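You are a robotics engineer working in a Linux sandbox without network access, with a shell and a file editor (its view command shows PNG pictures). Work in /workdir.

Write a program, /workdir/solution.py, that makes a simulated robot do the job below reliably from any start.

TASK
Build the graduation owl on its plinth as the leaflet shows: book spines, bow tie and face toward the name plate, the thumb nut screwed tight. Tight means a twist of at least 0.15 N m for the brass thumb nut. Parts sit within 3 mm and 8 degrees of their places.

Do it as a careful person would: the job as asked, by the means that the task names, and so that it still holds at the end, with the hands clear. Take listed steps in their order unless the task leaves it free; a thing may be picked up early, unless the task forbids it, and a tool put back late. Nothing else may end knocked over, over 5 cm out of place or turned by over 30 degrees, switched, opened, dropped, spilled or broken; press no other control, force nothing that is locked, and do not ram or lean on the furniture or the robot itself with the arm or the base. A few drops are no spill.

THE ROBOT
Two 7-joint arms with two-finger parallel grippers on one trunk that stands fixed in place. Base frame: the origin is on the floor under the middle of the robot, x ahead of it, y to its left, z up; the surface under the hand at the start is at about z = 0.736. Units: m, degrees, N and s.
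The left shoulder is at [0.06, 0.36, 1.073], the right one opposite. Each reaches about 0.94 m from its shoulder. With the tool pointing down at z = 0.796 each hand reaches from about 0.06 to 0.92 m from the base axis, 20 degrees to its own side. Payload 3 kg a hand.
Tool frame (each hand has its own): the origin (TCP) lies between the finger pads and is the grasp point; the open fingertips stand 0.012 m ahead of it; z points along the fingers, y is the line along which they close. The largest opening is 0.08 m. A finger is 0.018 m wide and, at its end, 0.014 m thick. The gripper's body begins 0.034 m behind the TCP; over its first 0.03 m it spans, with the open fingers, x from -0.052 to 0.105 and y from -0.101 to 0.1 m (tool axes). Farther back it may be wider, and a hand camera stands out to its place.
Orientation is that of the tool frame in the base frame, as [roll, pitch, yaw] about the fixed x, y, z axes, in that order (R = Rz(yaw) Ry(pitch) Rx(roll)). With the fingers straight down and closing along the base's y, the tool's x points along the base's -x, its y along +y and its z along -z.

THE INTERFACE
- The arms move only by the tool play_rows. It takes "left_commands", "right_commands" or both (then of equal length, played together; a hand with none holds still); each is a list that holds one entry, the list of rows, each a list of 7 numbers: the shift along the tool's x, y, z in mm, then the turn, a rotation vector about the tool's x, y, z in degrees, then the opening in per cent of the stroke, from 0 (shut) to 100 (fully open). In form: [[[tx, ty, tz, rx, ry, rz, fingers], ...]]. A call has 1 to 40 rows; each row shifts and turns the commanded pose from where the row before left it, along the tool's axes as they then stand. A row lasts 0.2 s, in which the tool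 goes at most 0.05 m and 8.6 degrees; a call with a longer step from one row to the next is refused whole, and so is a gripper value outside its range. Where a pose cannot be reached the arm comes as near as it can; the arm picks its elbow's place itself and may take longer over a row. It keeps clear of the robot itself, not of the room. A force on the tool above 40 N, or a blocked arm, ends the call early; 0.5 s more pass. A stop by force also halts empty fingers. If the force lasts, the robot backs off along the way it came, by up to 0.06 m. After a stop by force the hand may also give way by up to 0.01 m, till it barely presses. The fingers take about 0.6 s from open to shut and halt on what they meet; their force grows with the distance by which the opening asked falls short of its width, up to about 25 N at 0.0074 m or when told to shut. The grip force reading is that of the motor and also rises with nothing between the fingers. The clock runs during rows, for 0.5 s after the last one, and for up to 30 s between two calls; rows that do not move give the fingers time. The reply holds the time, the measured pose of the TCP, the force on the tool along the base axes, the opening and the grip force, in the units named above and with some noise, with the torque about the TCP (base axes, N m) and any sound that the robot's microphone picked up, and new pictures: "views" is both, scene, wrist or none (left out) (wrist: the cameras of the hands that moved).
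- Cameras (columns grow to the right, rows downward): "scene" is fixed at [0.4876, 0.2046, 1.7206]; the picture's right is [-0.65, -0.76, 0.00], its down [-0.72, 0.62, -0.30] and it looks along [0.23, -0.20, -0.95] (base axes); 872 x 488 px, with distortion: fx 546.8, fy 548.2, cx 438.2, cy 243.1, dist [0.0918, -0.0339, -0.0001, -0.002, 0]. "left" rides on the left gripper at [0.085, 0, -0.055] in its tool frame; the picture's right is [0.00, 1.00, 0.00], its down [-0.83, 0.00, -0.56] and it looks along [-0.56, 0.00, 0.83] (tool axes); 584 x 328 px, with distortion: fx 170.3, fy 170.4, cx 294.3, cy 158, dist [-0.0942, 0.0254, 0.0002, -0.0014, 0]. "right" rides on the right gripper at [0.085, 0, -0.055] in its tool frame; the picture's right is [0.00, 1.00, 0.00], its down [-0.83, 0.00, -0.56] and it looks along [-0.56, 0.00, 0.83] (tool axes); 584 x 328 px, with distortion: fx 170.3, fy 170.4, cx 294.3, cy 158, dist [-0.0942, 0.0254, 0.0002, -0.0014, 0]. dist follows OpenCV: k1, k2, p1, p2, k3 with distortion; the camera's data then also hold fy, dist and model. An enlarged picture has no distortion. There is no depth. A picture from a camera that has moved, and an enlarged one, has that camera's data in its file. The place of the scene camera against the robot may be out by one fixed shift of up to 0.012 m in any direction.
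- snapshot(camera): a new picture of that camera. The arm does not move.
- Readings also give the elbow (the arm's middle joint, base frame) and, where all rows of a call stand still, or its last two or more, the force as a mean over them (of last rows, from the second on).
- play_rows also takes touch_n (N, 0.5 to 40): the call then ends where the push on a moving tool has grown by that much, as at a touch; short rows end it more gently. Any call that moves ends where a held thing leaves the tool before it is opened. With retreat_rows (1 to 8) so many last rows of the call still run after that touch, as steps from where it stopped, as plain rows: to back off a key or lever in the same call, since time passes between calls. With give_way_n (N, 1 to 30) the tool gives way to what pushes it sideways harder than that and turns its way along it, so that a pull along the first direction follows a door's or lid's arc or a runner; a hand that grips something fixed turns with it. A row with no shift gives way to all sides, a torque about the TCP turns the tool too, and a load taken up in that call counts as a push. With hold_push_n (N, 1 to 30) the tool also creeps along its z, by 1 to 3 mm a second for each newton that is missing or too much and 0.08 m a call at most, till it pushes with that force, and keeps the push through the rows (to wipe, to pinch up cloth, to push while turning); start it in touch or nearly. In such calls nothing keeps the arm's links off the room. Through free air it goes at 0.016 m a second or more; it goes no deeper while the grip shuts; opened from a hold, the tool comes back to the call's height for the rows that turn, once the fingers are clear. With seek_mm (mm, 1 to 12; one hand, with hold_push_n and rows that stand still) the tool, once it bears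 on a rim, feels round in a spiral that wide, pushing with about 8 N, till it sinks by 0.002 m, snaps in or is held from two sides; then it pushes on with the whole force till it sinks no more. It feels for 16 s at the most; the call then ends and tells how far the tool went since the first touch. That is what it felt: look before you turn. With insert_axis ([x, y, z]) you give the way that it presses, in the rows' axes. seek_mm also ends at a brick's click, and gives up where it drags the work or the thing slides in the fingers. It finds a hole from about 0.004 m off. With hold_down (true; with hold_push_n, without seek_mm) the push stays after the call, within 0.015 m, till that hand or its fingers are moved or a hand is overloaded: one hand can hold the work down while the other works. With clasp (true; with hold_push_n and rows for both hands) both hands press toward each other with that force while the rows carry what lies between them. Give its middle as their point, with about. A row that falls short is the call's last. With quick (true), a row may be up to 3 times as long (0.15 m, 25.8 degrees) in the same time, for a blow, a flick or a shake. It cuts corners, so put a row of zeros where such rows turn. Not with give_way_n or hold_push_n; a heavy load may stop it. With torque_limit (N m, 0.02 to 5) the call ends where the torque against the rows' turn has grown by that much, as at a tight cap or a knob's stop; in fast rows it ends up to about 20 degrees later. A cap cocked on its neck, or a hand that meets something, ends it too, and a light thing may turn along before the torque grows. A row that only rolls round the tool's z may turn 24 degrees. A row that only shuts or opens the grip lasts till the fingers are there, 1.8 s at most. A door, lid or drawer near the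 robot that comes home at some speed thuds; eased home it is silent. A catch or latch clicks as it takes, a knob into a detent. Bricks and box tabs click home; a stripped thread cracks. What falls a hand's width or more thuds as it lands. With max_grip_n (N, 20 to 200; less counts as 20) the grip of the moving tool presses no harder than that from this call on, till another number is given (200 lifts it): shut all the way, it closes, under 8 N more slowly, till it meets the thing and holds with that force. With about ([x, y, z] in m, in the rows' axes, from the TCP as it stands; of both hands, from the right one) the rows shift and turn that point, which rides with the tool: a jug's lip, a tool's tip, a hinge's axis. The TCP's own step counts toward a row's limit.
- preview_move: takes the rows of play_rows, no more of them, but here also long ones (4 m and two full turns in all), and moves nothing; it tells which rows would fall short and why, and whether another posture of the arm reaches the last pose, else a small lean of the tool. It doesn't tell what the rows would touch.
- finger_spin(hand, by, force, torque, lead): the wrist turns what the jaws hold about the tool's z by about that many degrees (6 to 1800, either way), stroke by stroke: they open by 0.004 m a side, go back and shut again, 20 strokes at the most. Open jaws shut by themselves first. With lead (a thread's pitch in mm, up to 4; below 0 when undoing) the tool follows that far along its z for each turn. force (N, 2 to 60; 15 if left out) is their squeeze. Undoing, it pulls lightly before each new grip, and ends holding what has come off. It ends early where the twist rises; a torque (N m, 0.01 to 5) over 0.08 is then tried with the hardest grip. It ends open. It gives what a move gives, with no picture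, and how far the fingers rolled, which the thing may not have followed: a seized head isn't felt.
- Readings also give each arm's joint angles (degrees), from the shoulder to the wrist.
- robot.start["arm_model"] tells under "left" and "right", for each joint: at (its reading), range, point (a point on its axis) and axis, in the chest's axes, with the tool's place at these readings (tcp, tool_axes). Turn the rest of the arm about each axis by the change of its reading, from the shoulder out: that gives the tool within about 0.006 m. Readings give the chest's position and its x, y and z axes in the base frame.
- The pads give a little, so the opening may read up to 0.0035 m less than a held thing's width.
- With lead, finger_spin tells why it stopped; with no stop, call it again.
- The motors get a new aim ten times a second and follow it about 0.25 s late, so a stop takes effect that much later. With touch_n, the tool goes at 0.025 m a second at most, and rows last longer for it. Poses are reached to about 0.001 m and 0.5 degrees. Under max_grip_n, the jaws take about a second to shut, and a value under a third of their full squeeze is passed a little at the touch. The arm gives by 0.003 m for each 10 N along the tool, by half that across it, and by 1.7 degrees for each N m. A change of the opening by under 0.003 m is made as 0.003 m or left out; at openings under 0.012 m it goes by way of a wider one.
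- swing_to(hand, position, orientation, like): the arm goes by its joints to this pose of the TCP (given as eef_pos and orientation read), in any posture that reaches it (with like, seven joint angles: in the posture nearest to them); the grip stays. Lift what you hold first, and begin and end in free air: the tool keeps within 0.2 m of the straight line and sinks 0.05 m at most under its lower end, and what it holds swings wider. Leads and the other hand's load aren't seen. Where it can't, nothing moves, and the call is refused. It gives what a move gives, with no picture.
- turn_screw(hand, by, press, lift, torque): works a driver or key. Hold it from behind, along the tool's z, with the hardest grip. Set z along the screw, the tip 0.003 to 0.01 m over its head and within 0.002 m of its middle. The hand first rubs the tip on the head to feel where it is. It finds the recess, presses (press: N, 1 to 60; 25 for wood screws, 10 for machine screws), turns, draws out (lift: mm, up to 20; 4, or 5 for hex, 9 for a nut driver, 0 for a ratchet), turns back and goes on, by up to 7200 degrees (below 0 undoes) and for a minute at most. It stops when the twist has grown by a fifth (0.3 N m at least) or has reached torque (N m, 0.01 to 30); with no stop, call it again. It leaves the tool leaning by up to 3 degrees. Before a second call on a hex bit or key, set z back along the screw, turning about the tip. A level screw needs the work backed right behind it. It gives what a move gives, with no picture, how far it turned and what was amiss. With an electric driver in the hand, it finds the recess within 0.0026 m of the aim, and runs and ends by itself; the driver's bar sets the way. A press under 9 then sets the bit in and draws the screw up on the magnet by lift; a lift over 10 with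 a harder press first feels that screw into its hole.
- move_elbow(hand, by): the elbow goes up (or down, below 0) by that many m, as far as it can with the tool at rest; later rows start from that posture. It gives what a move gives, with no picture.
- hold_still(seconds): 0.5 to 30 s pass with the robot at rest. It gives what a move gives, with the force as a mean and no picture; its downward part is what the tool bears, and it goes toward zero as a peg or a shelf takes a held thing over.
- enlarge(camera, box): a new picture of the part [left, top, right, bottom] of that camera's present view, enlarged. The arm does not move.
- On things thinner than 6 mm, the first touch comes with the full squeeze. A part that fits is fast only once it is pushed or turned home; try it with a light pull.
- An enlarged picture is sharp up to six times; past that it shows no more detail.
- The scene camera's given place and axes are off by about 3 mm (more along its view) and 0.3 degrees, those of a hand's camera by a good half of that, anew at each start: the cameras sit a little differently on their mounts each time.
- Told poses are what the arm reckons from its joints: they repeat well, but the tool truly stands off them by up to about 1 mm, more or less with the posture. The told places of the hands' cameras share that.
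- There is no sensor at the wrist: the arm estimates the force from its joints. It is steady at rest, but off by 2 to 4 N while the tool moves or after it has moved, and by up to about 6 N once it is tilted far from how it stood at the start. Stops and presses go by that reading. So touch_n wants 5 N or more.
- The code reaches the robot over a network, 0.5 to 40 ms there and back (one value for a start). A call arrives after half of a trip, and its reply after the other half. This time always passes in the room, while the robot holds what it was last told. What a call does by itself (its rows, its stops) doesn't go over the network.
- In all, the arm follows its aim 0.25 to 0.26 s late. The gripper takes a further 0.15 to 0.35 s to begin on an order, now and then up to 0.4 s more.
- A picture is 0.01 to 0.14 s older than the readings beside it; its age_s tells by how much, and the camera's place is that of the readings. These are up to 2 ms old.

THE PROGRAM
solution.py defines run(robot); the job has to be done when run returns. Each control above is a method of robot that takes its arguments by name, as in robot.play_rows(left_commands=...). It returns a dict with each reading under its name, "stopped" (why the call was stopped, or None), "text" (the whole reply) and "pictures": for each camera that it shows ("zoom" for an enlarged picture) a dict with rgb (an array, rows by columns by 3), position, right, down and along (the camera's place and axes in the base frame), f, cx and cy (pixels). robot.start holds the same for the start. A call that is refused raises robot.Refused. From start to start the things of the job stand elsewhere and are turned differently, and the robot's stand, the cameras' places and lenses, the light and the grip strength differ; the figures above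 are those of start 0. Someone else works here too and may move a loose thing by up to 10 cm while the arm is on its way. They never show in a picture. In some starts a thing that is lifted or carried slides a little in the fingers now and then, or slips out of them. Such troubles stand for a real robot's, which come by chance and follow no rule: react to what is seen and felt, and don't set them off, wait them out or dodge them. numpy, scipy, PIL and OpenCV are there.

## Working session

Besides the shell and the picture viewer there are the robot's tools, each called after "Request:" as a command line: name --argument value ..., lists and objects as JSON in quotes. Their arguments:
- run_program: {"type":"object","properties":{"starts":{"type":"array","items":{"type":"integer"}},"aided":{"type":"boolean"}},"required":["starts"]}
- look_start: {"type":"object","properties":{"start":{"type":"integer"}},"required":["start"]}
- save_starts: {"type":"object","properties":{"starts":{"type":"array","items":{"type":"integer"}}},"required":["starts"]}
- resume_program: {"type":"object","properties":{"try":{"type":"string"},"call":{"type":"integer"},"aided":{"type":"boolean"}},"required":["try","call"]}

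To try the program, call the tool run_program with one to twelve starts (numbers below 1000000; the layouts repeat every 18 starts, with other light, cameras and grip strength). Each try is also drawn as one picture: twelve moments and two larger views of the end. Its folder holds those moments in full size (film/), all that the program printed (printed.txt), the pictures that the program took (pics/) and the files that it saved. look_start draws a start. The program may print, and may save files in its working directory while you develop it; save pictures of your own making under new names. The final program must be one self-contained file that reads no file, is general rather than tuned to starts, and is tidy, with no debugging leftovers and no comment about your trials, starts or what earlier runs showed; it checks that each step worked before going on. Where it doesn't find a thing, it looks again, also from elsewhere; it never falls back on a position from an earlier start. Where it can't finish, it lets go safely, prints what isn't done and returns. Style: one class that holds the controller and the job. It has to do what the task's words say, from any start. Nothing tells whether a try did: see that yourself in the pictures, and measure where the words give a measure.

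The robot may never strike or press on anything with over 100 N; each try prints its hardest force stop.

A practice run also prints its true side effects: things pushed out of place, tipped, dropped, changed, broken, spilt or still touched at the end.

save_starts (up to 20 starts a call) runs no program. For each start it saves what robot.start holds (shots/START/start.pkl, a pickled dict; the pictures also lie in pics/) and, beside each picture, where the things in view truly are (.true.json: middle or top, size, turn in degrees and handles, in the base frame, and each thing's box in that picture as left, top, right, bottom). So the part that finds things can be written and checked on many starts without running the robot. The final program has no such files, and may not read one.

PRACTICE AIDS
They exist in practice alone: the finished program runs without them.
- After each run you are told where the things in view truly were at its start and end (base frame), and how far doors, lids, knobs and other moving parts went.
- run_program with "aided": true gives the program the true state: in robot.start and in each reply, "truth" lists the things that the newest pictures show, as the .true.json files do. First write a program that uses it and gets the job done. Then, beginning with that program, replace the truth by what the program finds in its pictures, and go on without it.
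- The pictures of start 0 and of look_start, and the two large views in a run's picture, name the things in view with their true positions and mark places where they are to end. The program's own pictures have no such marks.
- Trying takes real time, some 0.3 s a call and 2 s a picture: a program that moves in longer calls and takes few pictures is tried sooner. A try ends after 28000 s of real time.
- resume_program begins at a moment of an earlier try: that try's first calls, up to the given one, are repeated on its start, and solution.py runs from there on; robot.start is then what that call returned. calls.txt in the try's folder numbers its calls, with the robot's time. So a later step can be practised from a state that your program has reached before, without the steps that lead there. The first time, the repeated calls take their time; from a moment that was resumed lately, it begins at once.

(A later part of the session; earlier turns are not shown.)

```bash
cd /workdir && wc -l src/*.py && cat src/f_job.py
```

```text
  312 src/a_geom.py
   73 src/b_view.py
  168 src/c_see.py
  152 src/d_find.py
  220 src/e_plan.py
  714 src/f_job.py
 1639 total


# ---------------------------------------------------------------- the job

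STATIONS = [[(0.55, 0.33), (0.68, 0.2), (0.55, -0.28), (0.68, -0.08), (0.55, 0.02)],
            [(0.72, -0.24), (0.52, -0.12), (0.73, 0.07), (0.52, 0.16), (0.72, 0.34), (0.58, 0.48)]]
POST_MARKS = [box(6, 6, (176, POST)) * MM, box(55, 42, (0, 14)) * MM]  # what to zoom in on
SLOT_MARKS = [box(22, 12, (52.5, 53)) * MM]
HOOK_MARKS = [box(24, (-42, -18), (58.5, 59)) * MM]
STILL = [0.0] * 6
TOUCH = 9  # N


class OwlBuilder:
    """Moves the arms, keeps track of the things and builds the owl. A step that fails raises RuntimeError."""

    def __init__(self, robot):
        self.robot, self.reading = robot, robot.start
        self.chest = shift(*robot.start["chest position"])
        self.arms = {hand: Record(model=model, shoulder=self.chest[:3, 3] + model["point"][1], aim=self.tool(hand),
                                  jaws=80, picture=None, mount=None, offset=np.zeros(3), tint=None)
                     for hand, model in robot.start["arm_model"].items() if hand in HANDS}
        self.known = {}  # poses of the things
        self.built = {}  # poses of the mounted parts on the plinth
        self.suspects = set()  # things that have been looked for anew in this step
        self.held = None
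        self.table = None
        self.wall = 0.55  # the room is free at least this far to the left
        self.clutter = np.zeros((0, 3))
        self.seats = dict(SEATS)

    # ------------------------------------------------------------ moving

    def tool(self, hand):
        pose = shift(*self.reading[hand + "_eef_pos"])
        pose[:3, :3] = Rotation.from_euler("xyz", self.reading[hand + "_orientation"], degrees=True).as_matrix()
        return pose

    def opening(self, hand):
        return self.reading[hand + "_opening"] / MM

    def effort(self, hand, tools):
        return strain(hand, self.arms[hand].shoulder, tools, self.wall)

    def follow(self, hand, path, pace=45, **options):
        """Moves a hand along poses, by at most pace millimetres a row. Tells whether it got there."""
        arm = self.arms[hand]
        poses = [blend(arm.aim, self.tool(hand), 0.5) if len(path) else arm.aim]
        for goal in path:
            start, (way, angle) = poses[-1], gap(poses[-1], goal)
            count = int(max(way / (pace * MM), angle / 8.4)) + 1
            poses += [blend(start, goal, (k + 1) / count) for k in range(count)]
        steps = [inv(a) @ b for a, b in zip(poses, poses[1:])]
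        rows = [[*step[:3, 3] / MM, *rotvec(step)] for step in steps] + [STILL] * 2
        rows = [[float(value) for value in (*row, arm.jaws / 0.8)] for row in rows]
        for first in range(0, len(rows), 40):
            self.reading = self.robot.play_rows(**{hand + "_commands": [rows[first:first + 40]]}, **options)
            if self.reading["stopped"]:
                break
        arrived = not self.reading["stopped"] and near(self.tool(hand), poses[-1], 4 * MM, 3)
        arm.aim = poses[-1] if arrived else self.tool(hand)
        if self.held:
            self.note(self.held.name, self.tool(self.held.hand) @ self.held.pose)
        return arrived

    def reach(self, hand, path, **options):
        if not self.follow(hand, path, **options):
            raise RuntimeError(f"the {hand} hand did not get there ({self.reading['stopped'] or 'out of reach'})")

    def set_jaws(self, hand, opening):
        self.arms[hand].jaws = min(opening, 80)
        for _ in range(3):
            before = self.opening(hand)
            self.follow(hand, [])
            if min(abs(self.opening(hand) - other) for other in (before, self.arms[hand].jaws)) < 1.5:
                return

    def arm_at(self, hand, tool, opening):
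        return [(hand_shape(min(round(opening), 80)), tool), (FOREARM, forearm_pose(self.arms[hand].shoulder, tool))]

    def headroom(self, hand, tools, margin=12 * MM):
        """For each tool pose, the lowest height over it at which the arm and its load are clear."""
        if not self.table:
            return np.full(len(tools), HIGH)
        cloud, load = self.cloud(self.held and self.held.name), [self.held] * bool(self.held)
        opening = max(self.opening(hand), self.arms[hand].jaws)
        return np.array([tool[2, 3] + max(0, rise_needed(
            self.arm_at(hand, tool, opening) + [(SHAPES[held.name], tool @ held.pose) for held in load],
            cloud, self.table.z, margin)) for tool in tools])

    def toil(self, hand, way):
        """What it costs an arm to follow tool poses from its present posture."""
        miss, spare, elbows = rehearse(self.arms[hand].model, self.reading[hand + "_joint angles"], inv(self.chest) @ way)
        joints = np.array([placed(self.chest, elbows), way[:, :3, 3], way[:, :3, 3] - 0.207 * way[:, :3, 2]])
        crowded = crowding(hand, joints, self.wall).max(0)
        if crowded.max() > max(1.2, crowded[0] + 0.1):
            return np.inf
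        return len(way) / 15 + miss / (3 * MM) + max(0, 10 - spare) / 4

    def best_way(self, hand, goal):
        """The easiest of a few ways from where a hand is to a pose, and its cost."""
        options = []
        for way in swings(self.tool(hand), goal):
            bowed = way.copy()
            bowed[:, :2, 3] += (np.sin(np.linspace(0, np.pi, len(way)))[:, None] ** 2
                                * ((0.62, 0.2 * SIDE[hand]) - way[len(way) // 2, :2, 3]))
            options += [(self.toil(hand, way[::2]), way), (self.toil(hand, bowed[::2]) + 1 + 40 / len(way), bowed)]
            if options[0][0] < 2.5:
                break
        return min(options, key=lambda option: option[0])

    def travel(self, hand, goal):
        """Takes a hand to a pose over all that is in the way; the other hand makes room."""
        if goal is not PARK[hand]:
            self.park(OTHER[hand])
        cost, way = self.best_way(hand, goal)
        if cost > 10:
            self.unwind(hand)
            cost, way = self.best_way(hand, goal)
        if cost > 30:
            raise RuntimeError(f"the {hand} hand has no free way")
        floor = ndimage.maximum_filter1d(self.headroom(hand, way), 5)
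        way[:, 2, 3] = np.minimum(np.maximum.accumulate(floor), np.maximum.accumulate(floor[::-1])[::-1])
        self.reach(hand, [way[0], *way[::2], way[-1], goal], pace=40 if way[:, 1, 3].max() < self.wall - 0.16 else 20)
        self.raise_elbow(hand)

    def unwind(self, hand):
        """Lifts a hand and swings its arm back into the posture that it started in."""
        self.follow(hand, [shift(z=HIGH + 0.03 - self.tool(hand)[2, 3]) @ self.tool(hand)])
        if self.tool(hand)[2, 3] > HIGH - 0.04:
            self.reading = self.robot.swing_to(hand=hand, position=[0.56, 0.22 * SIDE[hand], HIGH + 0.03],
                                               orientation=[180, 0, 180], like=self.arms[hand].model["at"])
            self.arms[hand].aim = self.tool(hand)

    def raise_elbow(self, hand):
        """Brings an elbow that has swung far to a side back up, while the wrist is well bent."""
        angles = np.array(self.reading[hand + "_joint angles"])
        points = kinematics(self.arms[hand].model, angles)[1]
        line, elbow = points[4] - points[1], points[3] - points[1]
        if unit(np.cross(line, elbow)) @ unit(np.cross(line, Z)) < 0.9 and angles[5] > 35:
            with suppress(self.robot.Refused):
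                self.reading = self.robot.move_elbow(hand=hand, by=0.25)
            self.follow(hand, [self.arms[hand].aim])

    def park(self, hand):
        if not near(self.tool(hand), PARK[hand], 0.02, 10):
            self.travel(hand, PARK[hand])

    # ------------------------------------------------------------ looking

    def things(self, *but):
        return [(SHAPES[name], pose) for name, pose in self.known.items() if name not in but]

    def cloud(self, *but):
        """The tops of all that is on the table but for some things; the plinth takes its parts along."""
        return np.vstack([summit(self.things(*but, *(self.built if "plinth" in but else ()))), self.clutter])

    def view(self, hand, picture, palette=PALETTE):
        arm, tool = self.arms[hand], self.tool(hand)
        screens = [(fingers_shape(round(self.opening(hand))), tool)]
        return make_view(picture, tool[:3, :3] @ arm.offset, screens, arm.tint, palette)

    def overview(self, hand, sharp=True):
        """All that a hand's camera sees."""
        tiles = [self.robot.enlarge(camera=hand, box=[x, y, x + 220, y + 124])["pictures"]["zoom"]
                 for y in (0, 112) for x in (0, 182, 364) if sharp]
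        return self.view(hand, panorama(self.robot.snapshot(camera=hand)["pictures"][hand], tiles))

    def pixels(self, hand, tool, points):
        """Where points lie in the whole picture of a hand's camera, for a pose of its tool."""
        arm = self.arms[hand]
        rays = placed(inv(tool @ shift(*arm.offset) @ arm.mount), points)
        rays[:, 2] = np.maximum(rays[:, 2], 0.4 * norm(rays, axis=1))
        return lens(arm.picture, rays)

    def zoom(self, hand, points, palette=GLARE):
        """An enlarged view of the surroundings of some points."""
        size = np.array(self.arms[hand].picture["rgb"].shape[1::-1])
        pixels = np.clip(self.pixels(hand, self.tool(hand), points), 0, size)
        extent = size * np.clip(((np.ptp(pixels, axis=0) * 1.1 + 16) / size).max(), 0.17, 1)
        corner = np.clip((pixels.min(0) + pixels.max(0) - extent) / 2, 0, size - extent)
        frame = [int(value) for value in (*corner, *(corner + extent))]
        return self.view(hand, self.robot.enlarge(camera=hand, box=frame)["pictures"]["zoom"], palette)

    def close_up(self, hand, name, palette=GLARE):
        return self.zoom(hand, placed(self.known[name], SHAPES[name].corners), palette)

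    def calibrate(self, hand):
        """Learns how a camera sits on its hand from where it sees the fingertips."""
        arm = self.arms[hand]
        self.set_jaws(hand, 24)
        arm.picture, tool = self.robot.snapshot(camera=hand)["pictures"][hand], self.tool(hand)
        camera = np.eye(4)
        camera[:3] = np.transpose([arm.picture[key] for key in ("right", "down", "along", "position")])
        arm.mount, arm.tint = inv(tool) @ camera, make_view(panorama(arm.picture)).tint
        pads = pad_shape(self.opening(hand))
        view = self.zoom(hand, placed(tool, pads.corners))
        view.screens = []
        seen, share = max((fit(pads, tool @ at(0, y, z), [view], (3, 3, 3, 0.01, 0.01, 0.01), reach=3 * MM)
                           for y in (-2, 0, 2) for z in (-2, 0, 2)), key=lambda pair: pair[1])
        if share > 0.2:
            arm.offset = -(inv(tool) @ seen)[:3, 3]
        self.set_jaws(hand, 80)

    def note(self, name, pose):
        """Keeps a measured pose; the mounted parts go with the plinth."""
        self.known[name] = pose
        if name in self.built:
            self.built[name] = inv(self.known["plinth"]) @ pose
        self.known.update({part: self.known["plinth"] @ seat for part, seat in self.built.items()})

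    def shift_table(self, rise):
        """Corrects the height of the table and of what rests on it."""
        for name, pose in list(self.known.items()):
            if abs(placed(pose, SHAPES[name].corners)[:, 2].min() - self.table.z) < 0.1 * MM:
                self.note(name, shift(z=rise) @ pose)
        self.table.z += rise

    def survey(self, *wanted):
        """Looks over the table till the wanted things are found, from more places if need be."""
        views = []
        for stations in STATIONS:
            for x, y in stations:
                hand = self.held.hand if self.held else "left" if y > 0.05 else "right"
                if np.isfinite(self.effort(hand, shift(x, y, HIGH) @ DOWN)):
                    self.arms[hand].jaws = 0 if self.held else 80
                    self.travel(hand, shift(x, y, HIGH) @ DOWN)
                    if self.arms[hand].picture is None:
                        self.calibrate(hand)
                    views.append(self.overview(hand))
                    views[-1].screens += [(SHAPES[self.held.name], self.known[self.held.name])] if self.held else []
            height = self.table.z if self.table else table_height(views)
            if height is None:
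                continue
            self.table = map_table(views, height)
            doubtful = self.identify(views)
            self.note_room(doubtful)
            for name in doubtful:
                self.examine(name)
            if all(name in self.known for name in ("plinth", *wanted)):
                return
        if "plinth" not in self.known:
            raise RuntimeError("the plinth is not to be seen")

    def identify(self, views):
        """Finds the things in views of the table. Gives those that want a closer look."""
        doubtful = []
        for name in set(self.known) - {"leaflet", self.held and self.held.name, *self.built}:
            form, pose = SHAPES[name], self.known[name]
            closest = best_views(views, pose[:3, 3])
            if norm(closest[0].position - pose[:3, 3]) < 0.48:
                quality, self.known[name] = grade(form, pose, closest, self.things(name), (3, 3, 0.01, 0.01, 0.01, 5))
                if quality < FOUND:
                    del self.known[name]
        for name in self.built:
            del self.known[name]
        for name in SHAPES:
            if name not in self.known and name not in self.built:
                quality, pose = self.find(name, views)
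                if quality > FOUND - 0.25:
                    self.known[name] = settle(name, pose, self.table.z)
                    unclear = name in LOOK_ALIKE and facing(name, pose, views, self.things(name))[1] < 200
                    doubtful += [name] * bool(name != "leaflet" and (quality < 0.95 or unclear))
            if name == "plinth" and name in self.known:
                self.note(name, self.known[name])
        return doubtful

    def find(self, name, views):
        """The best candidate for a thing and its grade."""
        if name == "leaflet":
            return find_leaflet(views, self.table.z)
        found = [(-1, None)]
        if name == "tassel" and "stand" in self.known:
            guesses = [self.known["stand"] @ PEG @ turn(Z, yaw) for yaw in range(0, 360, 10)]
            found.append(locate(name, guesses, views, self.things(), 3 * MM))
        for rests, handicap in ((RESTS[name][:1], 0), (RESTS[name][1:], 0.1)):
            if rests and max(quality for quality, _ in found) < FOUND + 0.05:
                quality, pose = search(name, views, self.table, self.known, rests)
                found.append((quality - handicap, pose))
        return max(found, key=lambda pair: pair[0])

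    def note_room(self, doubtful):
< truncated lines 291-436 >
...      spots = []
        while len(spots) < count and np.isfinite(merit.max()):
            spots.append(GRID[np.unravel_index(merit.argmax(), merit.shape)])
            merit[norm(GRID - spots[-1], axis=-1) < 0.08] = -np.inf
        return spots

    def stops(self, name):
        """Places where a part may be put down to be gripped anew, and what each costs."""
        if "wing" in name:
            prices = [9, 3, 2, 5, 5]
            hooks = [self.known["stand"] @ at(0, -30, 58) @ hook for hook in HOOKS if "stand" in self.known]
        else:
            prices, hooks = [0] + [3] * (8 if self.known[name][2, 2] < 0.9 else 0), []
        places = [(hook, 1) for hook in hooks] + [
            (place, price) for spot in self.free_spots(name, 5) for rest, price in zip(RESTS[name], prices)
            for place in turned_about(name, spot, self.table.z, [rest])[::2]]
        return [place for place, _ in places], [price for _, price in places]

    def rate(self, grips, places):
        """For each place of a thing, each hand and each grip: the arm's effort there and on its way up."""
        places, poses = np.reshape(places, (-1, 4, 4)), np.array([grip.pose for grip in grips])
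        lowest = np.transpose([(placed(grip.pose, hand_shape(min(80, round(grip.width + 8))).corners)
                                @ places[:, 2, :3].T).min(0) + places[:, 2, 3] for grip in grips])
        place, grip = np.nonzero(lowest > self.table.z)
        tools, costs = places[place] @ poses[grip], np.full((len(places), 2, len(grips)), np.inf)
        lifted = tools.copy()
        lifted[:, 2, 3] = self.table.z + (POST + 40) * MM
        for side, hand in enumerate(HANDS):
            costs[place, side, grip] = np.maximum(self.effort(hand, tools), self.effort(hand, lifted))
        return costs.reshape(len(places), 2 * len(grips))

    def plan(self, name, goals):
        """The cheapest way to bring a thing to one of some poses: its cost and its first move."""
        held, cloud = self.held, self.cloud(name)
        grips = GRIPS[name] + ([Record(pose=inv(held.pose), width=held.width, cost=0)] if held else [])
        options = [(hand, grip) for hand in HANDS for grip in grips]
        gripping = np.array([grip.cost for _, grip in options], float)
        places, checked = [self.known[name], *goals], set()
        costs = self.rate(grips, places)
        if held:
            costs[0] = [0 if hand == held.hand and grip is grips[-1] else np.inf for hand, grip in options]
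            gripping[len(grips) - 1::len(grips)] = np.inf
            checked.add((0, costs[0].argmin()))
        ends, direct = 1 + len(goals), True
        while True:
            cost, route = cheapest_route(costs[0] + (0 if held else gripping), costs[ends:], costs[1:ends], gripping)
            if direct and cost > 9:
                stops, prices = self.stops(name)
                costs = np.vstack([costs, self.rate(grips, stops) + np.reshape(prices, (-1, 1)) / 2])
                places, direct = places + stops, False
                continue
            if not np.isfinite(cost):
                return Record(cost=cost)
            visits = [0] + [ends + stop for _, stop in route[:-1]] + [1 + route[-1][1]]
            fresh = {(place, option) for k, (option, _) in enumerate(route) for place in visits[k:k + 2]} - checked
            if not fresh:
                hand, grip = options[route[0][0]]
                return Record(cost=cost, hand=hand, grip=grip, goal=places[visits[1]], last=len(route) == 1)
            for place, option in fresh:
                hand, grip = options[option]
                tool = places[place] @ grip.pose
                if rise_needed([(hand_shape(min(80, round(grip.width + 8))), tool)],
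                               placed(places[place], SHAPES[name].skin), 0, 0.5 * MM) > 0:
                    costs[place, option] = np.inf
                elif 0 < place < ends and name == "nut" and tool[2, 2] > -0.997:
                    costs[place, option] = np.inf
                elif 0 < place < ends:
                    costs[place, option] += self.fall(hand, tool, grip.width, cloud) / FALLS.get(name, 3) / MM
                else:
                    costs[place, option] += self.elbow_room(hand, tool, grip.width, cloud)[0]
            checked |= fresh

    # ------------------------------------------------------------ handling

    def pick(self, name, hand, grip):
        """Looks at a thing, grips it and lifts it."""
        planned, views = self.known[name], []
        self.arms[hand].jaws = min(80, self.elbow_room(hand, planned @ grip.pose, grip.width, self.cloud(name))[1])
        self.travel(hand, at(z=100) @ planned @ grip.pose)
        self.check_surroundings(hand, planned[:3, 3])
        slack = (4, 4, 2, 4, 4, 10) if "wing" in name or planned[2, 2] < 0.999 else (4, 4, 2, 0.5, 0.5, 10)
        views.append(self.close_up(hand, name))
        self.measure(name, views, slack, (-10, 0, 10))
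        if not near(self.known[name], planned, 7 * MM, 15):
            return
        self.travel(hand, at(z=45) @ self.known[name] @ grip.pose)
        views.append(self.close_up(hand, name))
        self.measure(name, views, slack, (-6, 0, 6))
        if "book" in name and abs(self.known[name][2, 3] - self.table.z) < 5 * MM:
            self.shift_table(self.known[name][2, 3] - self.table.z)
        pose = self.known[name] = settle(name, self.known[name], self.table.z)
        self.reach(hand, [at(z=30) @ pose @ grip.pose, pose @ grip.pose], touch_n=TOUCH)
        self.set_jaws(hand, 0)
        if abs(self.opening(hand) + 1 - grip.width) > 5:
            raise RuntimeError(f"the fingers did not close on the {name} as they should")
        prior = inv(self.tool(hand)) @ pose
        self.held = Record(name=name, hand=hand, width=grip.width, prior=prior, pose=prior, quality=SURE)
        self.table.bare |= widen(relief([(SHAPES[name], pose)], self.table.z + 5 * MM), 5 * MM) > 0
        self.reach(hand, [at(z=20) @ pose @ grip.pose], pace=8)
        self.check_grasp()

    def lower(self, goal, height, touch=TOUCH):
        """Brings the held thing gently to a height in millimetres over a pose, or till it touches.
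        Gives the height that it got to."""
        self.follow(self.held.hand, [at(z=height) @ goal @ inv(self.held.pose)], touch_n=touch)
        return (self.known[self.held.name][2, 3] - goal[2, 3]) / MM

    def hover(self, goal, height):
        """Holds the thing in the hand exactly over a pose."""
        self.travel(self.held.hand, at(z=height + 6) @ goal @ inv(self.held.pose))
        for _ in range(4):
            steady = self.check_grasp()
            self.reach(self.held.hand, [at(z=height) @ goal @ inv(self.held.pose)], pace=5)
            if steady:
                return
        raise RuntimeError(f"the {self.held.name} keeps sliding in the hand")

    def release(self):
        """Opens the fingers and lifts the hand off the thing."""
        held, self.held = self.held, None
        self.set_jaws(held.hand, held.width + 11)
        self.reach(held.hand, [at(z=45) @ self.tool(held.hand)], pace=15)

    def put_down(self, goal):
        """Sets the held thing on the table."""
        name = self.held.name
        self.hover(goal, 8)
        if self.lower(goal, 0) > 4:
            raise RuntimeError(f"something is in the way of the {name}")
        self.release()
        self.note(name, goal)

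    def insert(self, base, seat, marks, entry, depth):
        """Lowers the held part to its seat on another thing. It meets that thing at a height entry
        over the seat, and has found its way in once it is lower by depth; both in millimetres."""
        held = self.held
        for _ in range(4):
            self.sight(at(z=entry + 5) @ self.known[base] @ seat, base, marks)
            goal = self.known[base] @ seat
            self.hover(goal, entry + 4)
            stop = self.fall(held.hand, goal @ inv(held.pose), held.width, self.cloud(held.name)) / MM
            inside = max(entry - depth, stop)
            if self.lower(goal, inside) < inside + 2 and self.check_grasp():
                self.lower(goal, stop)
                self.release()
                self.known[held.name] = goal
                return
            self.reach(held.hand, [at(z=entry + 12) @ goal @ inv(held.pose)], pace=10)
        raise RuntimeError(f"the {held.name} does not go onto the {base}")

    def screw_on(self, seat):
        """Sets the held nut on the end of the thread and spins it down till it is tight."""
        hand = self.held.hand
        self.sight(at(z=14) @ self.known["plinth"] @ seat, "plinth", POST_MARKS)
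        goal = self.known["plinth"] @ seat
        self.hover(goal, 12)
        self.lower(goal, 6, 5)
        self.held = None
        for _ in range(5):
            self.reading = self.robot.finger_spin(hand=hand, by=1080, force=15, torque=0.22, lead=1)
            self.arms[hand].aim, self.arms[hand].jaws = self.tool(hand), self.opening(hand)
            self.close_up(hand, "tassel")
            if "twist" in self.reading["text"]:
                break
        self.reach(hand, [at(z=45) @ self.tool(hand)], pace=15)
        self.known["nut"] = goal

    def mount(self, goal):
        """Puts the held part in its place on the owl and checks it there."""
        name, hand, seat = self.held.name, self.held.hand, inv(self.known["plinth"]) @ goal
        if "wing" in name:
            self.insert("body", inv(SEATS["body"][0]) @ seat, SLOT_MARKS, 14, 8)
        elif name == "nut":
            self.screw_on(seat)
        else:
            self.insert("plinth", seat, POST_MARKS, POST - seat[2, 3] / MM, 27)
        self.measure(name, [self.close_up(hand, name)], (1, 1, 3, 2, 2, 5))
        if not self.accept(name):
            raise RuntimeError(f"the {name} does not sit in its place")

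    def accept(self, name):
        """Counts a part as mounted if it was last seen in its place."""
        place = inv(self.known["plinth"]) @ self.known[name]
        if any(near(place, seat, 3 * MM, 20 if name == "nut" else 7) for seat in SEATS[name]):
            self.built[name] = place
        return name in self.built

    def recover(self):
        """Gets the hands clear after a failed step."""
        for hand in HANDS:
            if self.held and self.held.hand == hand and self.opening(hand) < 0.5 * self.held.width:
                del self.known[self.held.name]
                self.held = None
            if not self.held and not self.arms[hand].jaws:
                self.set_jaws(hand, self.opening(hand) + 10)
            if self.tool(hand)[2, 3] < HIGH - 0.06:
                self.follow(hand, [at(z=50) @ self.tool(hand)], pace=15)

    # ------------------------------------------------------------ the steps

    def add(self, name):
        """Brings a part to its place, by way of other places if it has to be gripped anew."""
        for _ in range(12):
            if name not in self.known:
                raise RuntimeError(f"the {name} is not to be seen")
            if not self.held and self.accept(name):
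                return
            move = self.plan(name, [self.known["plinth"] @ seat for seat in self.seats[name]])
            if not np.isfinite(move.cost):
                raise RuntimeError(f"no grip takes the {name} to its place")
            if not self.held:
                self.pick(name, move.hand, move.grip)
            elif move.last:
                return self.mount(move.goal)
            elif placed(move.goal, SHAPES[name].corners)[:, 2].min() < self.table.z + MM:
                self.put_down(move.goal)
            else:
                self.insert("stand", inv(self.known["stand"]) @ move.goal, HOOK_MARKS, 14, 8)
        raise RuntimeError(f"the {name} could not be gripped well")

    def bring_in_reach(self, *names):
        """Turns or moves the plinth by its post if the places of some parts are hard to reach."""
        here, cloud = self.known["plinth"], self.cloud("plinth")
        spots = [here[:2, 3] - (back, 0) for back in (0, 0.02, 0.04)] + self.free_spots("plinth", 4)
        places = [here] + [place for spot in spots for place in turned_about("plinth", spot, self.table.z, [np.eye(4)])
                           if rise_needed([(SHAPES["plinth"], place)], cloud, 0, 8 * MM) <= 0]
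        costs = np.array([10 + 30 * gap(place, here)[0] + gap(place, here)[1] / 60
                          + 4 * (rise_needed([(SHAPES["plinth"], place)], cloud, 0, 30 * MM) > 0) for place in places])
        costs[0] = 0
        for name in names:
            grips = seating_grips(name)
            ends = self.rate(grips, np.array(places) @ OWL[name]) + [grip.cost for grip in grips] * 2
            costs += np.minimum((ends + np.minimum(self.rate(grips, self.known[name]), 4)).min(1), 100)
        for best in np.argsort(costs)[:6]:
            if not best:
                return
            for _ in range(6):
                move = self.plan("plinth", [places[best]])
                if not np.isfinite(move.cost):
                    break
                if not self.held:
                    self.pick("plinth", move.hand, move.grip)
                    continue
                self.put_down(move.goal)
                if move.last:
                    return

    def pair_wings(self, *wings):
        """Settles which wing goes to which side, and first."""
        costs = np.minimum([[self.plan(wing, [self.known["plinth"] @ seat]).cost for seat in SEATS[wing]]
                            for wing in wings], 100)
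        sides = (0, 1) if np.trace(costs) <= np.trace(costs[::-1]) else (1, 0)
        order = np.argsort(costs[(0, 1), sides])
        self.known.update(zip(wings, [self.known[wings[k]] for k in order]))
        self.seats.update(zip(wings, [[SEATS["wing"][sides[k]]] for k in order]))

    def persist(self, step, *names):
        """Tries a step on some parts a few times, with a new look at everything in between."""
        self.suspects.clear()
        for attempt in range(3):
            try:
                if attempt:
                    self.recover()
                    self.survey(*names)
                return step(*names)
            except (RuntimeError, self.robot.Refused) as trouble:
                print(f"Trouble: {trouble}.")
        raise RuntimeError("a step failed too often")

    def build(self):
        try:
            self.persist(self.survey, *SEATS)
            parts = list(SEATS)
            for stage in (parts[:4], parts[4:]):
                self.persist(self.bring_in_reach, *stage)
                if "wing" in stage:
                    self.persist(self.pair_wings, *stage[:2])
                for name in stage:
                    self.persist(self.add, name)
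        except RuntimeError:
            print("Not done:", ", ".join(name for name in SEATS if name not in self.built))
        for hand in HANDS:
            self.park(hand)


def run(robot):
    OwlBuilder(robot).build()
```

```bash
cd /workdir && cat src/e_plan.py && cat dev.py && cat tmp/devsol.py && cat build.sh && cat tmp/lg.sh
```

```text
# ---------------------------------------------------------------- reach and clearance

DOWN = turn(Y, 180)  # fingers down, the camera toward -x
SIDE = {"left": 1, "right": -1}
OTHER = {"left": "right", "right": "left"}
HIGH = 1.04  # a height of the tool that clears all that stands on the table
PARK = {hand: shift(0.41, 0.38 * SIDE[hand], HIGH) @ DOWN for hand in HANDS}
FOREARM = shape(solid("any", np.vstack([lathe([(50, -115), (50, 115)], 8)[:, [0, 2, 1]], lathe([(58, -390)], 8)]), 0))


def forearm_pose(shoulder, tools):
    """Where the forearm of an arm with its elbow up is for tool poses: at the wrist, y along
    the wrist's hinge and z pointing away from the elbow."""
    upper, lower = 0.3266, 0.3928
    axis = tools[..., :3, 2]
    hub = tools[..., :3, 3] - 0.207 * axis - shoulder
    hinge = unit(np.cross(Z, hub))
    for _ in range(6):
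        wrist = hub - 0.088 * unit(np.cross(axis, hinge))
        span, plane = norm(wrist, axis=-1), unit(np.cross(Z, wrist))
        dip = np.arccos(np.clip((span ** 2 + lower ** 2 - upper ** 2) / (2 * span * lower), -1, 1)) + 0.2116
        along = unit(wrist) * np.cos(dip)[..., None] + unit(np.cross(plane, wrist)) * np.sin(dip)[..., None]
        straight = np.clip(dot(along, axis), 0, 1)[..., None] ** 2  # near a straight wrist the elbow helps out
        hinge = unit(np.cross(along, axis) + 0.8 * straight * plane + 0.3 * hinge)
    poses, across = np.array(tools), unit(np.cross(hinge, along))
    poses[..., :3, :] = np.stack([across, np.cross(along, across), along, wrist + shoulder], -1)
    return poses


def crowding(hand, joints, wall):
    """How near joints are to the other hand at rest or to a wall on the left; over 1 is too near."""
    apart = norm(joints[..., :2] - PARK[OTHER[hand]][:2, 3], axis=-1)
    return np.maximum((0.45 - apart) / 0.17, (joints[..., 1] + 0.18 - wall) / 0.06)


def strain(hand, shoulder, tools, wall):
    """How hard tool poses are for an arm: 0 is easy, infinite is out of reach or crowded."""
    arm = forearm_pose(shoulder, tools)
    hinge, along, wrist = (arm[..., :3, k] for k in (1, 2, 3))
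    axis, point = tools[..., :3, 2], tools[..., :3, 3]
    span, out = norm(wrist - shoulder, axis=-1), unit(np.cross(axis, hinge))
    twist = np.degrees(np.arccos(np.clip(dot(hinge, unit(np.cross(Z, wrist - shoulder))), -1, 1)))
    flex = np.degrees(np.arctan2(dot(np.cross(along, axis), hinge), dot(along, axis)))
    roll = SIDE[hand] * np.degrees(np.arctan2(-dot(tools[..., :3, 1], out), -dot(tools[..., :3, 0], out)))
    joints = np.array([point - 0.06 * axis, point - 0.207 * axis, wrist])
    used = [(span - 0.64) / 0.074, (0.4 - span) / 0.12, (twist - 45) / 85, (abs(flex - 73) - 48) / 50,
            (abs((roll + 225) % 360 - 180) - 120) / 36, crowding(hand, joints, wall).max(0)]
    used = np.maximum(used, 0)
    cocked = np.maximum(axis[..., 2] - along[..., 2] + 0.05, 0) * np.maximum(dot(along, axis), 0)
    return np.where(used.max(0) < 1, 2 * (used ** 3).sum(0) + 9 * cocked, np.inf)


def kinematics(model, angles):
    """The tool's pose, and a point and the axis of each joint, for joint angles; in the chest's axes."""
    link, points, axes = np.eye(4), [], []
    for point, axis, angle in zip(np.array(model["point"]), np.array(model["axis"]), angles - model["at"]):
        points.append(link[:3, :3] @ point + link[:3, 3])
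        axes.append(link[:3, :3] @ axis)
        link = link @ shift(*point) @ turn(axis, angle) @ shift(*-point)
    tool = shift(*model["tcp"])
    tool[:3, :3] = np.transpose(model["tool_axes"])
    return link @ tool, np.array(points), np.array(axes)


def rehearse(model, angles, way):
    """Follows tool poses with the least motion of the joints, as the arm does. Gives the largest
    miss, how near (in degrees) a joint gets to its end, and the places of the elbow."""
    angles, (low, high) = np.array(angles, float), np.transpose(model["range"])
    misses, spare, elbows = [], [], []
    for goal in way:
        for _ in range(3):
            tool, points, axes = kinematics(model, angles)
            rates = np.r_[np.cross(axes, tool[:3, 3] - points).T, 0.3 * axes.T]
            miss = np.r_[goal[:3, 3] - tool[:3, 3], 0.3 * np.radians(rotvec(goal @ inv(tool)))]
            angles += np.degrees(rates.T @ np.linalg.solve(rates @ rates.T + 2e-4 * np.eye(6), miss))
        misses.append(norm(miss))
        spare.append(min(*(angles - low), *(high - angles)))
        elbows.append(points[3])
    return max(misses), min(spare), np.array(elbows)


def tilt_of(tool):
    """The turn about a level axis that leans the tool from straight down, as a rotation vector."""
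    return unit(np.cross(-Z, tool[:3, 2])) * np.degrees(np.arccos(np.clip(-tool[2, 2], -1, 1)))


def swings(start, goal):
    """The two straight ways between tool poses, spinning one way round or the other, in small steps."""
    first, last = tilt_of(start), tilt_of(goal)
    upright = turn(-first) @ shift(*-start[:3, 3]) @ start
    short = rotvec(turn(-last) @ goal @ inv(upright))[2]
    for spin in (short, short - np.copysign(360, short)):
        count = 2 * int(max(gap(start, goal)[0] / 0.04, np.hypot(spin, norm(last - first)) / 7.5) + 1)
        yield np.array([shift(*(start[:3, 3] + s * (goal[:3, 3] - start[:3, 3]))) @ turn(first + s * (last - first))
                        @ turn(Z, s * spin) @ upright for s in np.linspace(0, 1, count + 1)])


def summit(things):
    """The highest point of (shape, pose) pairs over each small patch of the table."""
    points = np.vstack([placed(pose, form.skin) for form, pose in things])
    points = points[np.argsort(-points[:, 2])]
    return points[np.unique(np.round(points[:, :2] / (2 * MM)) @ (1, 4096), return_index=True)[1]]


def rise_needed(things, cloud, floor, margin):
    """How far (shape, pose) pairs have to go up (below 0: may go down) to stay above a floor and
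    above a cloud of points, keeping a margin."""
    need = -np.inf
    for form, pose in things:
        corners = placed(pose, form.corners)
        need = max(need, floor + margin - corners[:, 2].min())
        nearby = under(cloud, corners, margin)
        for piece in form.solids:
            points = under(nearby, placed(pose, piece.corners), margin)
            if len(points):
                normals = piece.planes[:, :3] @ pose[:3, :3].T
                slope = normals[:, 2:] + 1e-9
                meet = (normals @ (points - pose[:3, 3]).T + piece.planes[:, 3:] - margin) / slope
                first, last = meet[slope[:, 0] > 0].max(0), meet[slope[:, 0] < 0].min(0)
                need = last.max(where=last > first, initial=need)
    return need


def under(cloud, corners, margin):
    low, high = corners.min(0) - margin, corners.max(0) + margin
    x, y = cloud[:, 0], cloud[:, 1]
    return cloud[(x > low[0]) & (x < high[0]) & (y > low[1]) & (y < high[1])]


# ---------------------------------------------------------------- grips and seats

def grip(yaw, lean, height, width, out=0.0, keep=2.0, ahead=3.0, cost=0.0, skew=np.eye(4)):
    """A grip on a part. The fingers close along the part's y, turned by yaw, on a point at that
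    height, out from its axis and ahead of the TCP. They lean about that line (above 0: the
    camera goes up) and their tips keep above the part's foot. Opened, they clear its width."""
    pose = turn(Z, yaw) @ at(out) @ DOWN @ turn(Y, lean) @ at(z=-ahead)
    pose = at(z=height) @ skew @ pose
    lowest = placed(pose, box(9.5, width / 2, (-6.5, 12)) * MM)[:, 2].min() / MM
    return Record(pose=at(z=max(0, keep - lowest)) @ pose, width=width, cost=cost + (lean < -20))


def grips_for(name):
    leans = (-32, -18, 0, 20, 35, 50)
    steep = (-55, -42) + leans + (43, 65, 115, 135, 160, 180, -160, -135)
    if "book" in name:
        length, width = np.ptp(SHAPES[name].corners, axis=0)[:2] / MM
        return ([grip(yaw, lean, 8, width, out, ahead=0, keep=2.5) for yaw in (0, 180) for lean in leans
                 for out in (-31, 0, 31) if out * lean >= 0]
                + [grip(yaw, lean, 8, length, out, cost=1) for yaw in (90, 270) for lean in leans
                   for out in (-17, 0, 17) if out * lean >= 0 and length < 77])
    if name == "body":
        return [grip(yaw, lean, 30 if abs(lean) < 90 else 24, 55, ahead=4, cost=abs(lean) / 100)
                for yaw in range(0, 360, 20) for lean in steep]
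    if name == "head":
        return [grip(yaw + half, lean, 22, 56, ahead=4, cost=2 * (abs(yaw) > 20) + abs(lean) / 100)
                for half in (90, 270) for yaw in (0, 16, -16, 60, -60) for lean in steep]
    if name == "collar":
        return ([grip(yaw + half, lean, 6, 27.2, keep=3) for half in (90, 270) for yaw in (0, 14, -14, 28, -28)
                 for lean in leans + (43,)]
                + [grip(yaw, lean, 6, 42, keep=2.5, cost=3, skew=at(y=-7.4)) for yaw in (0, 180) for lean in leans])
    if name == "mortarboard":
        return [grip(yaw, lean, 14, 56, out, cost=abs(lean) / 100) for yaw in range(0, 360, 90) for lean in leans
                for out in (-17, 0, 17) if out * lean > 0 or not out]
    if name == "tassel":
        return [grip(yaw + half, lean, 3, 20.8, -0.15 * np.sign(lean) * (45 - abs(lean)), keep=1.5,
                     cost=abs(lean) / 15 + abs(yaw) / 100)
                for half in (0, 180) for yaw in (0, 20, -20, 40, -40) for lean in (-30, -15, 0, 15, 30)]
    if name == "nut":
        return [grip(yaw, lean, 5, 25, keep=2.5) for yaw in range(0, 360, 15) for lean in leans]
    if name == "plinth":
        return [grip(yaw, lean, 168, 10, ahead=2, cost=abs(lean) / 30) for yaw in range(0, 360, 90)
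                for lean in (-40, -20, 0, 20, 40)]
    skews = [(np.eye(4), 0)] + [(turn(axis, 15), 3) for axis in (X, -X, Z, -Z)]
    return [grip(yaw, lean, 29.4, 36, out * (abs(lean) > 30), keep=-99, ahead=4, cost=cost, skew=skew)
            for yaw, out in ((0, 2), (180, -2)) for lean in range(-114, 121, 12) for skew, cost in skews]


GRIPS = {name: grips_for(name) for name in SHAPES if name not in ("leaflet", "stand")}
HOOKS = [turn(Z, yaw) @ at(SLOT - TAB, 0, -BRIDGE) for yaw in (0, 180)]  # wings in a pair of slots
SEATS = {  # the parts' places on the plinth, in the leaflet's order
    "red book": [at(z=14)], "green book": [at(z=30)], "blue book": [at(z=46)], "body": [at(z=62)],
    "wing": [at(z=114) @ hook for hook in HOOKS], "second wing": [at(z=114) @ hook for hook in HOOKS],
    "collar": [at(z=114)], "head": [at(z=126)],
    "mortarboard": [at(z=166) @ turn(Z, yaw) for yaw in range(0, 360, 90)],
    "tassel": [at(z=182) @ turn(Z, -20)],
    "nut": [at(z=188) @ turn(Z, yaw) for yaw in range(0, 360, 30)],
}
FALLS = dict.fromkeys(("wing", "second wing", "tassel", "nut"), 0.3)  # the fall in mm that costs 1, else 3
OWL = {name: seats[name == "second wing"] for name, seats in SEATS.items()}


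@lru_cache(None)
def seating_grips(name):
    """The grips by which a part can be taken all the way to its place on the owl."""
    before = list(OWL)[:list(OWL).index(name)]
    cloud = summit([(SHAPES["plinth"], np.eye(4))] + [(SHAPES[part], OWL[part]) for part in before])
    return [grip for grip in GRIPS[name] if (name != "nut" or grip.pose[2, 2] < -0.999) and all(
        rise_needed([(hand_shape(min(80, round(grip.width + extra))), OWL[name] @ grip.pose)], cloud, 0, MM)
        < 2 * FALLS.get(name, 3) * MM for extra in (0, 12))]


def cheapest_route(first, stops, last, gripping, regrip=7.0):
    """The cheapest chain of grips from a start over up to three stops to an end. first holds a cost
    for each grip, stops and last a row of them for each place. Gives the cost and, for each
    move, the grip and the place at which it ends."""
    holding, links = [first], []
    for _ in range(3 if len(stops) else 0):
        arrive = holding[-1] + stops
        leave = arrive.min(1)[:, None] + stops + gripping + regrip
        holding.append(leave.min(0))
        links.append((arrive.argmin(1), leave.argmin(0)))
    totals = np.array(holding)[:, None] + last
    moves, end, choice = np.unravel_index(totals.argmin(), totals.shape)
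    route = [(choice, end)]
    for came_with, came_from in reversed(links[:moves]):
        stop = came_from[route[0][0]]
        route.insert(0, (came_with[stop], stop))
    return totals.min(), route
"""Development wrapper: logs, compares with truth, saves overlays."""
import sys,os,time,pickle,traceback
sys.path[:0]=['/workdir','/workdir/tmp']
import owl
from owl import *
from data import NAMES,draw,dif
np.set_printoptions(precision=1,suppress=True,linewidth=200)
class Spy:
    def __init__(s,robot,log): s.r=robot;s.start=robot.start;s.Refused=robot.Refused;s.truth={};s.log=log;s.n=0;s.t=0;s.note(robot.start)
    def note(s,r):
        T={}
        for t in r.get('truth') or []:
            if t['name'] in NAMES: T.setdefault(NAMES[t['name']],[]).append(t)
        s.truth.update(T); s.t=r.get('t',s.t)
    def __getattr__(s,name):
        def f(**k):
            r=getattr(s.r,name)(**k);s.n+=1;s.note(r)
            extra=[l[:230] for l in r['text'].split('\n') if l and not l.startswith(('left_','right_','chest','t:','stops so far')) and 'joints allow' not in l]
            if name not in('snapshot','enlarge') and (extra or r['stopped']): s.log('!!',name,extra or r['stopped'],r.get(k.get('hand','')+'_joint angles',''))
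            return r
        return f
def fmt(p):
    if not isinstance(p,np.ndarray) or p.shape!=(4,4):
        if isinstance(p,Record) and hasattr(p,'width'):
            g=p.pose;return f"grip(z{g[:3,2]} x{g[:3,0]} at{g[:3,3]*1000})"
        if isinstance(p,Record) and hasattr(p,'cost'): return ' '.join(f'{k}={fmt(v)}' for k,v in vars(p).items())
        if isinstance(p,(float,np.floating)): return f'{p:.2f}'
        if isinstance(p,(list,Record)): return '..'
        return str(p)
    return f"({p[0,3]*1e3:.1f},{p[1,3]*1e3:.1f},{p[2,3]*1e3:.1f} y{np.degrees(np.arctan2(p[1,0],p[0,0])):.1f} t{np.degrees(np.arccos(np.clip(p[2,2],-1,1))):.1f})"
class Dev(OwlBuilder):
    depth=0
    def __init__(s,robot):
        s.f=open('log.txt','w');s.t0=time.time();s.k=0;s.cases=[];s.store={};os.makedirs('ov',exist_ok=True)
        super().__init__(Spy(robot,s.log))
    def log(s,*a): print(f'{s.robot.n:4d} {s.robot.t:4.0f}'+' '*s.depth,*a,file=s.f,flush=True)
    def err(s,name):
        T=s.robot.truth.get(name.replace('second ',''))
        if not T or name not in s.known or name=='leaflet': return ''
        p=s.known[name];m=placed(p,SHAPES[name].middle[None])[0];t=min(T,key=lambda t:norm(t['centre']-m));sym=SYMMETRY.get(name,360)
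        e=(m-t['centre'])*1000
        return f"err[{e[0]:.1f} {e[1]:.1f} {e[2]:.1f} y{(np.degrees(np.arctan2(p[1,0],p[0,0]))-t['yaw']+sym/2)%sym-sym/2:.0f} T{t['tilt']}]"
    def case(s,kind,name,views,guess):
        if not views or name not in s.known: return ''
        s.k+=1
        for v in views:
            if id(v) not in s.store: s.store[id(v)]=(v,dict(vars(v),rgb=cv2.imencode('.png',np.uint8(np.clip(v.rgb*160,0,255)))[1],maps={},screens=[([q.corners for q in f.solids],p) for f,p in v.screens]))
        s.cases.append(dict(k=s.k,kind=kind,name=name,views=[id(v) for v in views],guess=guess,known=dict(s.known),built=dict(s.built),truth=dict(s.robot.truth),held=s.held and dict(vars(s.held)),tools={h:s.tool(h) for h in HANDS},z=s.table.z))
        ims=[draw(v,[(SHAPES[name],s.known[name])],s.things(name)) for v in views[-4:]]
        from mont import mont
        mont(ims,f'ov/{s.k:03d}.jpg',min(2,len(ims)))
        q=grade(SHAPES[name],s.known[name],views,s.things(name),[.05]*6,.001)[0]
        for v in views: v.maps={}
        return f'#{s.k} q{q:.2f}'
    def measure(s,name,views,*a,**k):
        g=s.known[name]
        try: return super().measure(name,views,*a,**k)
        finally: s.log('measure',name,s.case('measure',name,views,g),fmt(s.known[name]),'moved',dif(s.known[name],g),s.err(name))
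    def close_up(s,hand,name,*a):
        v=super().close_up(hand,name,*a);s.recent=getattr(s,'recent',[])[-3:]+[v];return v
    def check_grasp(s,*a,**k):
        h=s.held;b=h.pose;g=h.prior;r='FAIL'
        try: r=super().check_grasp(*a,**k);return r
        finally: s.log('grasp',r,s.case('grasp',h.name,s.recent[-1:],g),'moved',dif(h.pose,b),fmt(s.known[h.name]),s.err(h.name),f'op{s.opening(h.hand):.1f}')
    def examine(s,name,*a):
        g=s.known[name];s.recent=[];q=super().examine(name,*a);s.log('examine',name,s.case('examine',name,s.recent,g),fmt(s.known.get(name)),s.err(name));return q
    def identify(s,views):
        t=time.time();r=super().identify(views);s.log('identify',f'{time.time()-t:.0f}s z{s.table.z:.4f} wall{s.wall:.2f}','doubt',r,'missing',[n for n in SHAPES if n not in s.known],s.case('survey','plinth',views,None))
        s.log('  ',' '.join(n[:4]+s.err(n)[3:] for n in s.known));return r
    def calibrate(s,hand):
        super().calibrate(hand);s.log('calibrate',hand,s.arms[hand].offset*1000)
    def follow(s,hand,path,*a,**k):
        r=super().follow(hand,path,*a,**k)
        if not r: s.log('follow FAILED',hand,fmt(s.tool(hand)),'aim',fmt(path[-1]) if len(path) else '',s.reading[hand+'_joint angles'],s.reading[hand+'_ft_force'])
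        return r
    def save(s):
        pickle.dump(dict(cases=s.cases,views={k:v[1] for k,v in s.store.items()}),open('cases.pkl','wb'))
        s.log('END real',round(time.time()-s.t0),'built',len(s.built))
def traced(name,before=False):
    def f(s,*a,**k):
        t=time.time()
        if before: s.log(name.upper(),*map(fmt,a))
        s.depth+=1
        try: r=getattr(OwlBuilder,name)(s,*a,**k)
        except Exception as e:
            if not hasattr(e,'seen'): e.seen=1;s.log('RAISED',repr(e),[f'{x.name}:{x.lineno}' for x in traceback.extract_tb(e.__traceback__) if 'owl.py' in x.filename])
            raise
        finally: s.depth-=1
        if not before: s.log(name,*map(fmt,a[name=='lower':][:1]),'->',fmt(r),f'{time.time()-t:.0f}s')
        return r
    if hasattr(OwlBuilder,name): setattr(Dev,name,f)
for n in('plan','lower'): traced(n)
owl.OwlBuilder.quiet=0
for n in('add','survey','put_down','mount','recover','tighten','bring_in_reach','unwind','inspect'): traced(n,True)
KEEP=('arms','chest','known','built','held','table','wall','clutter','seats')
def persist(s,step,*names):
    pickle.dump({k:getattr(s,k) for k in KEEP},open(f'state{s.robot.n}.pkl','wb'));return OwlBuilder.persist(s,step,*names)
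Dev.persist=persist
def run(robot,job='build',state=None):
    if state: robot.start.setdefault('arm_model',{})
    d=Dev(robot)
    if state: vars(d).update(pickle.load(open(state,'rb')))
    try: getattr(d,job)() if isinstance(job,str) else job(d)
    finally: d.save()
import sys; sys.path.insert(0,'/workdir')
from dev import run
cd /workdir && cat src/[a-z]_*.py > owl.py
cat /workdir/runs/$1*/log.txt | sed 's/goal=([^)]*)//; s/  */ /g; s/\[ /[/g; s/ \]/]/g; s/; the commanded pose[^]]*//; s/(the readings[^)]*)//' | cut -c1-${2:-220}
```

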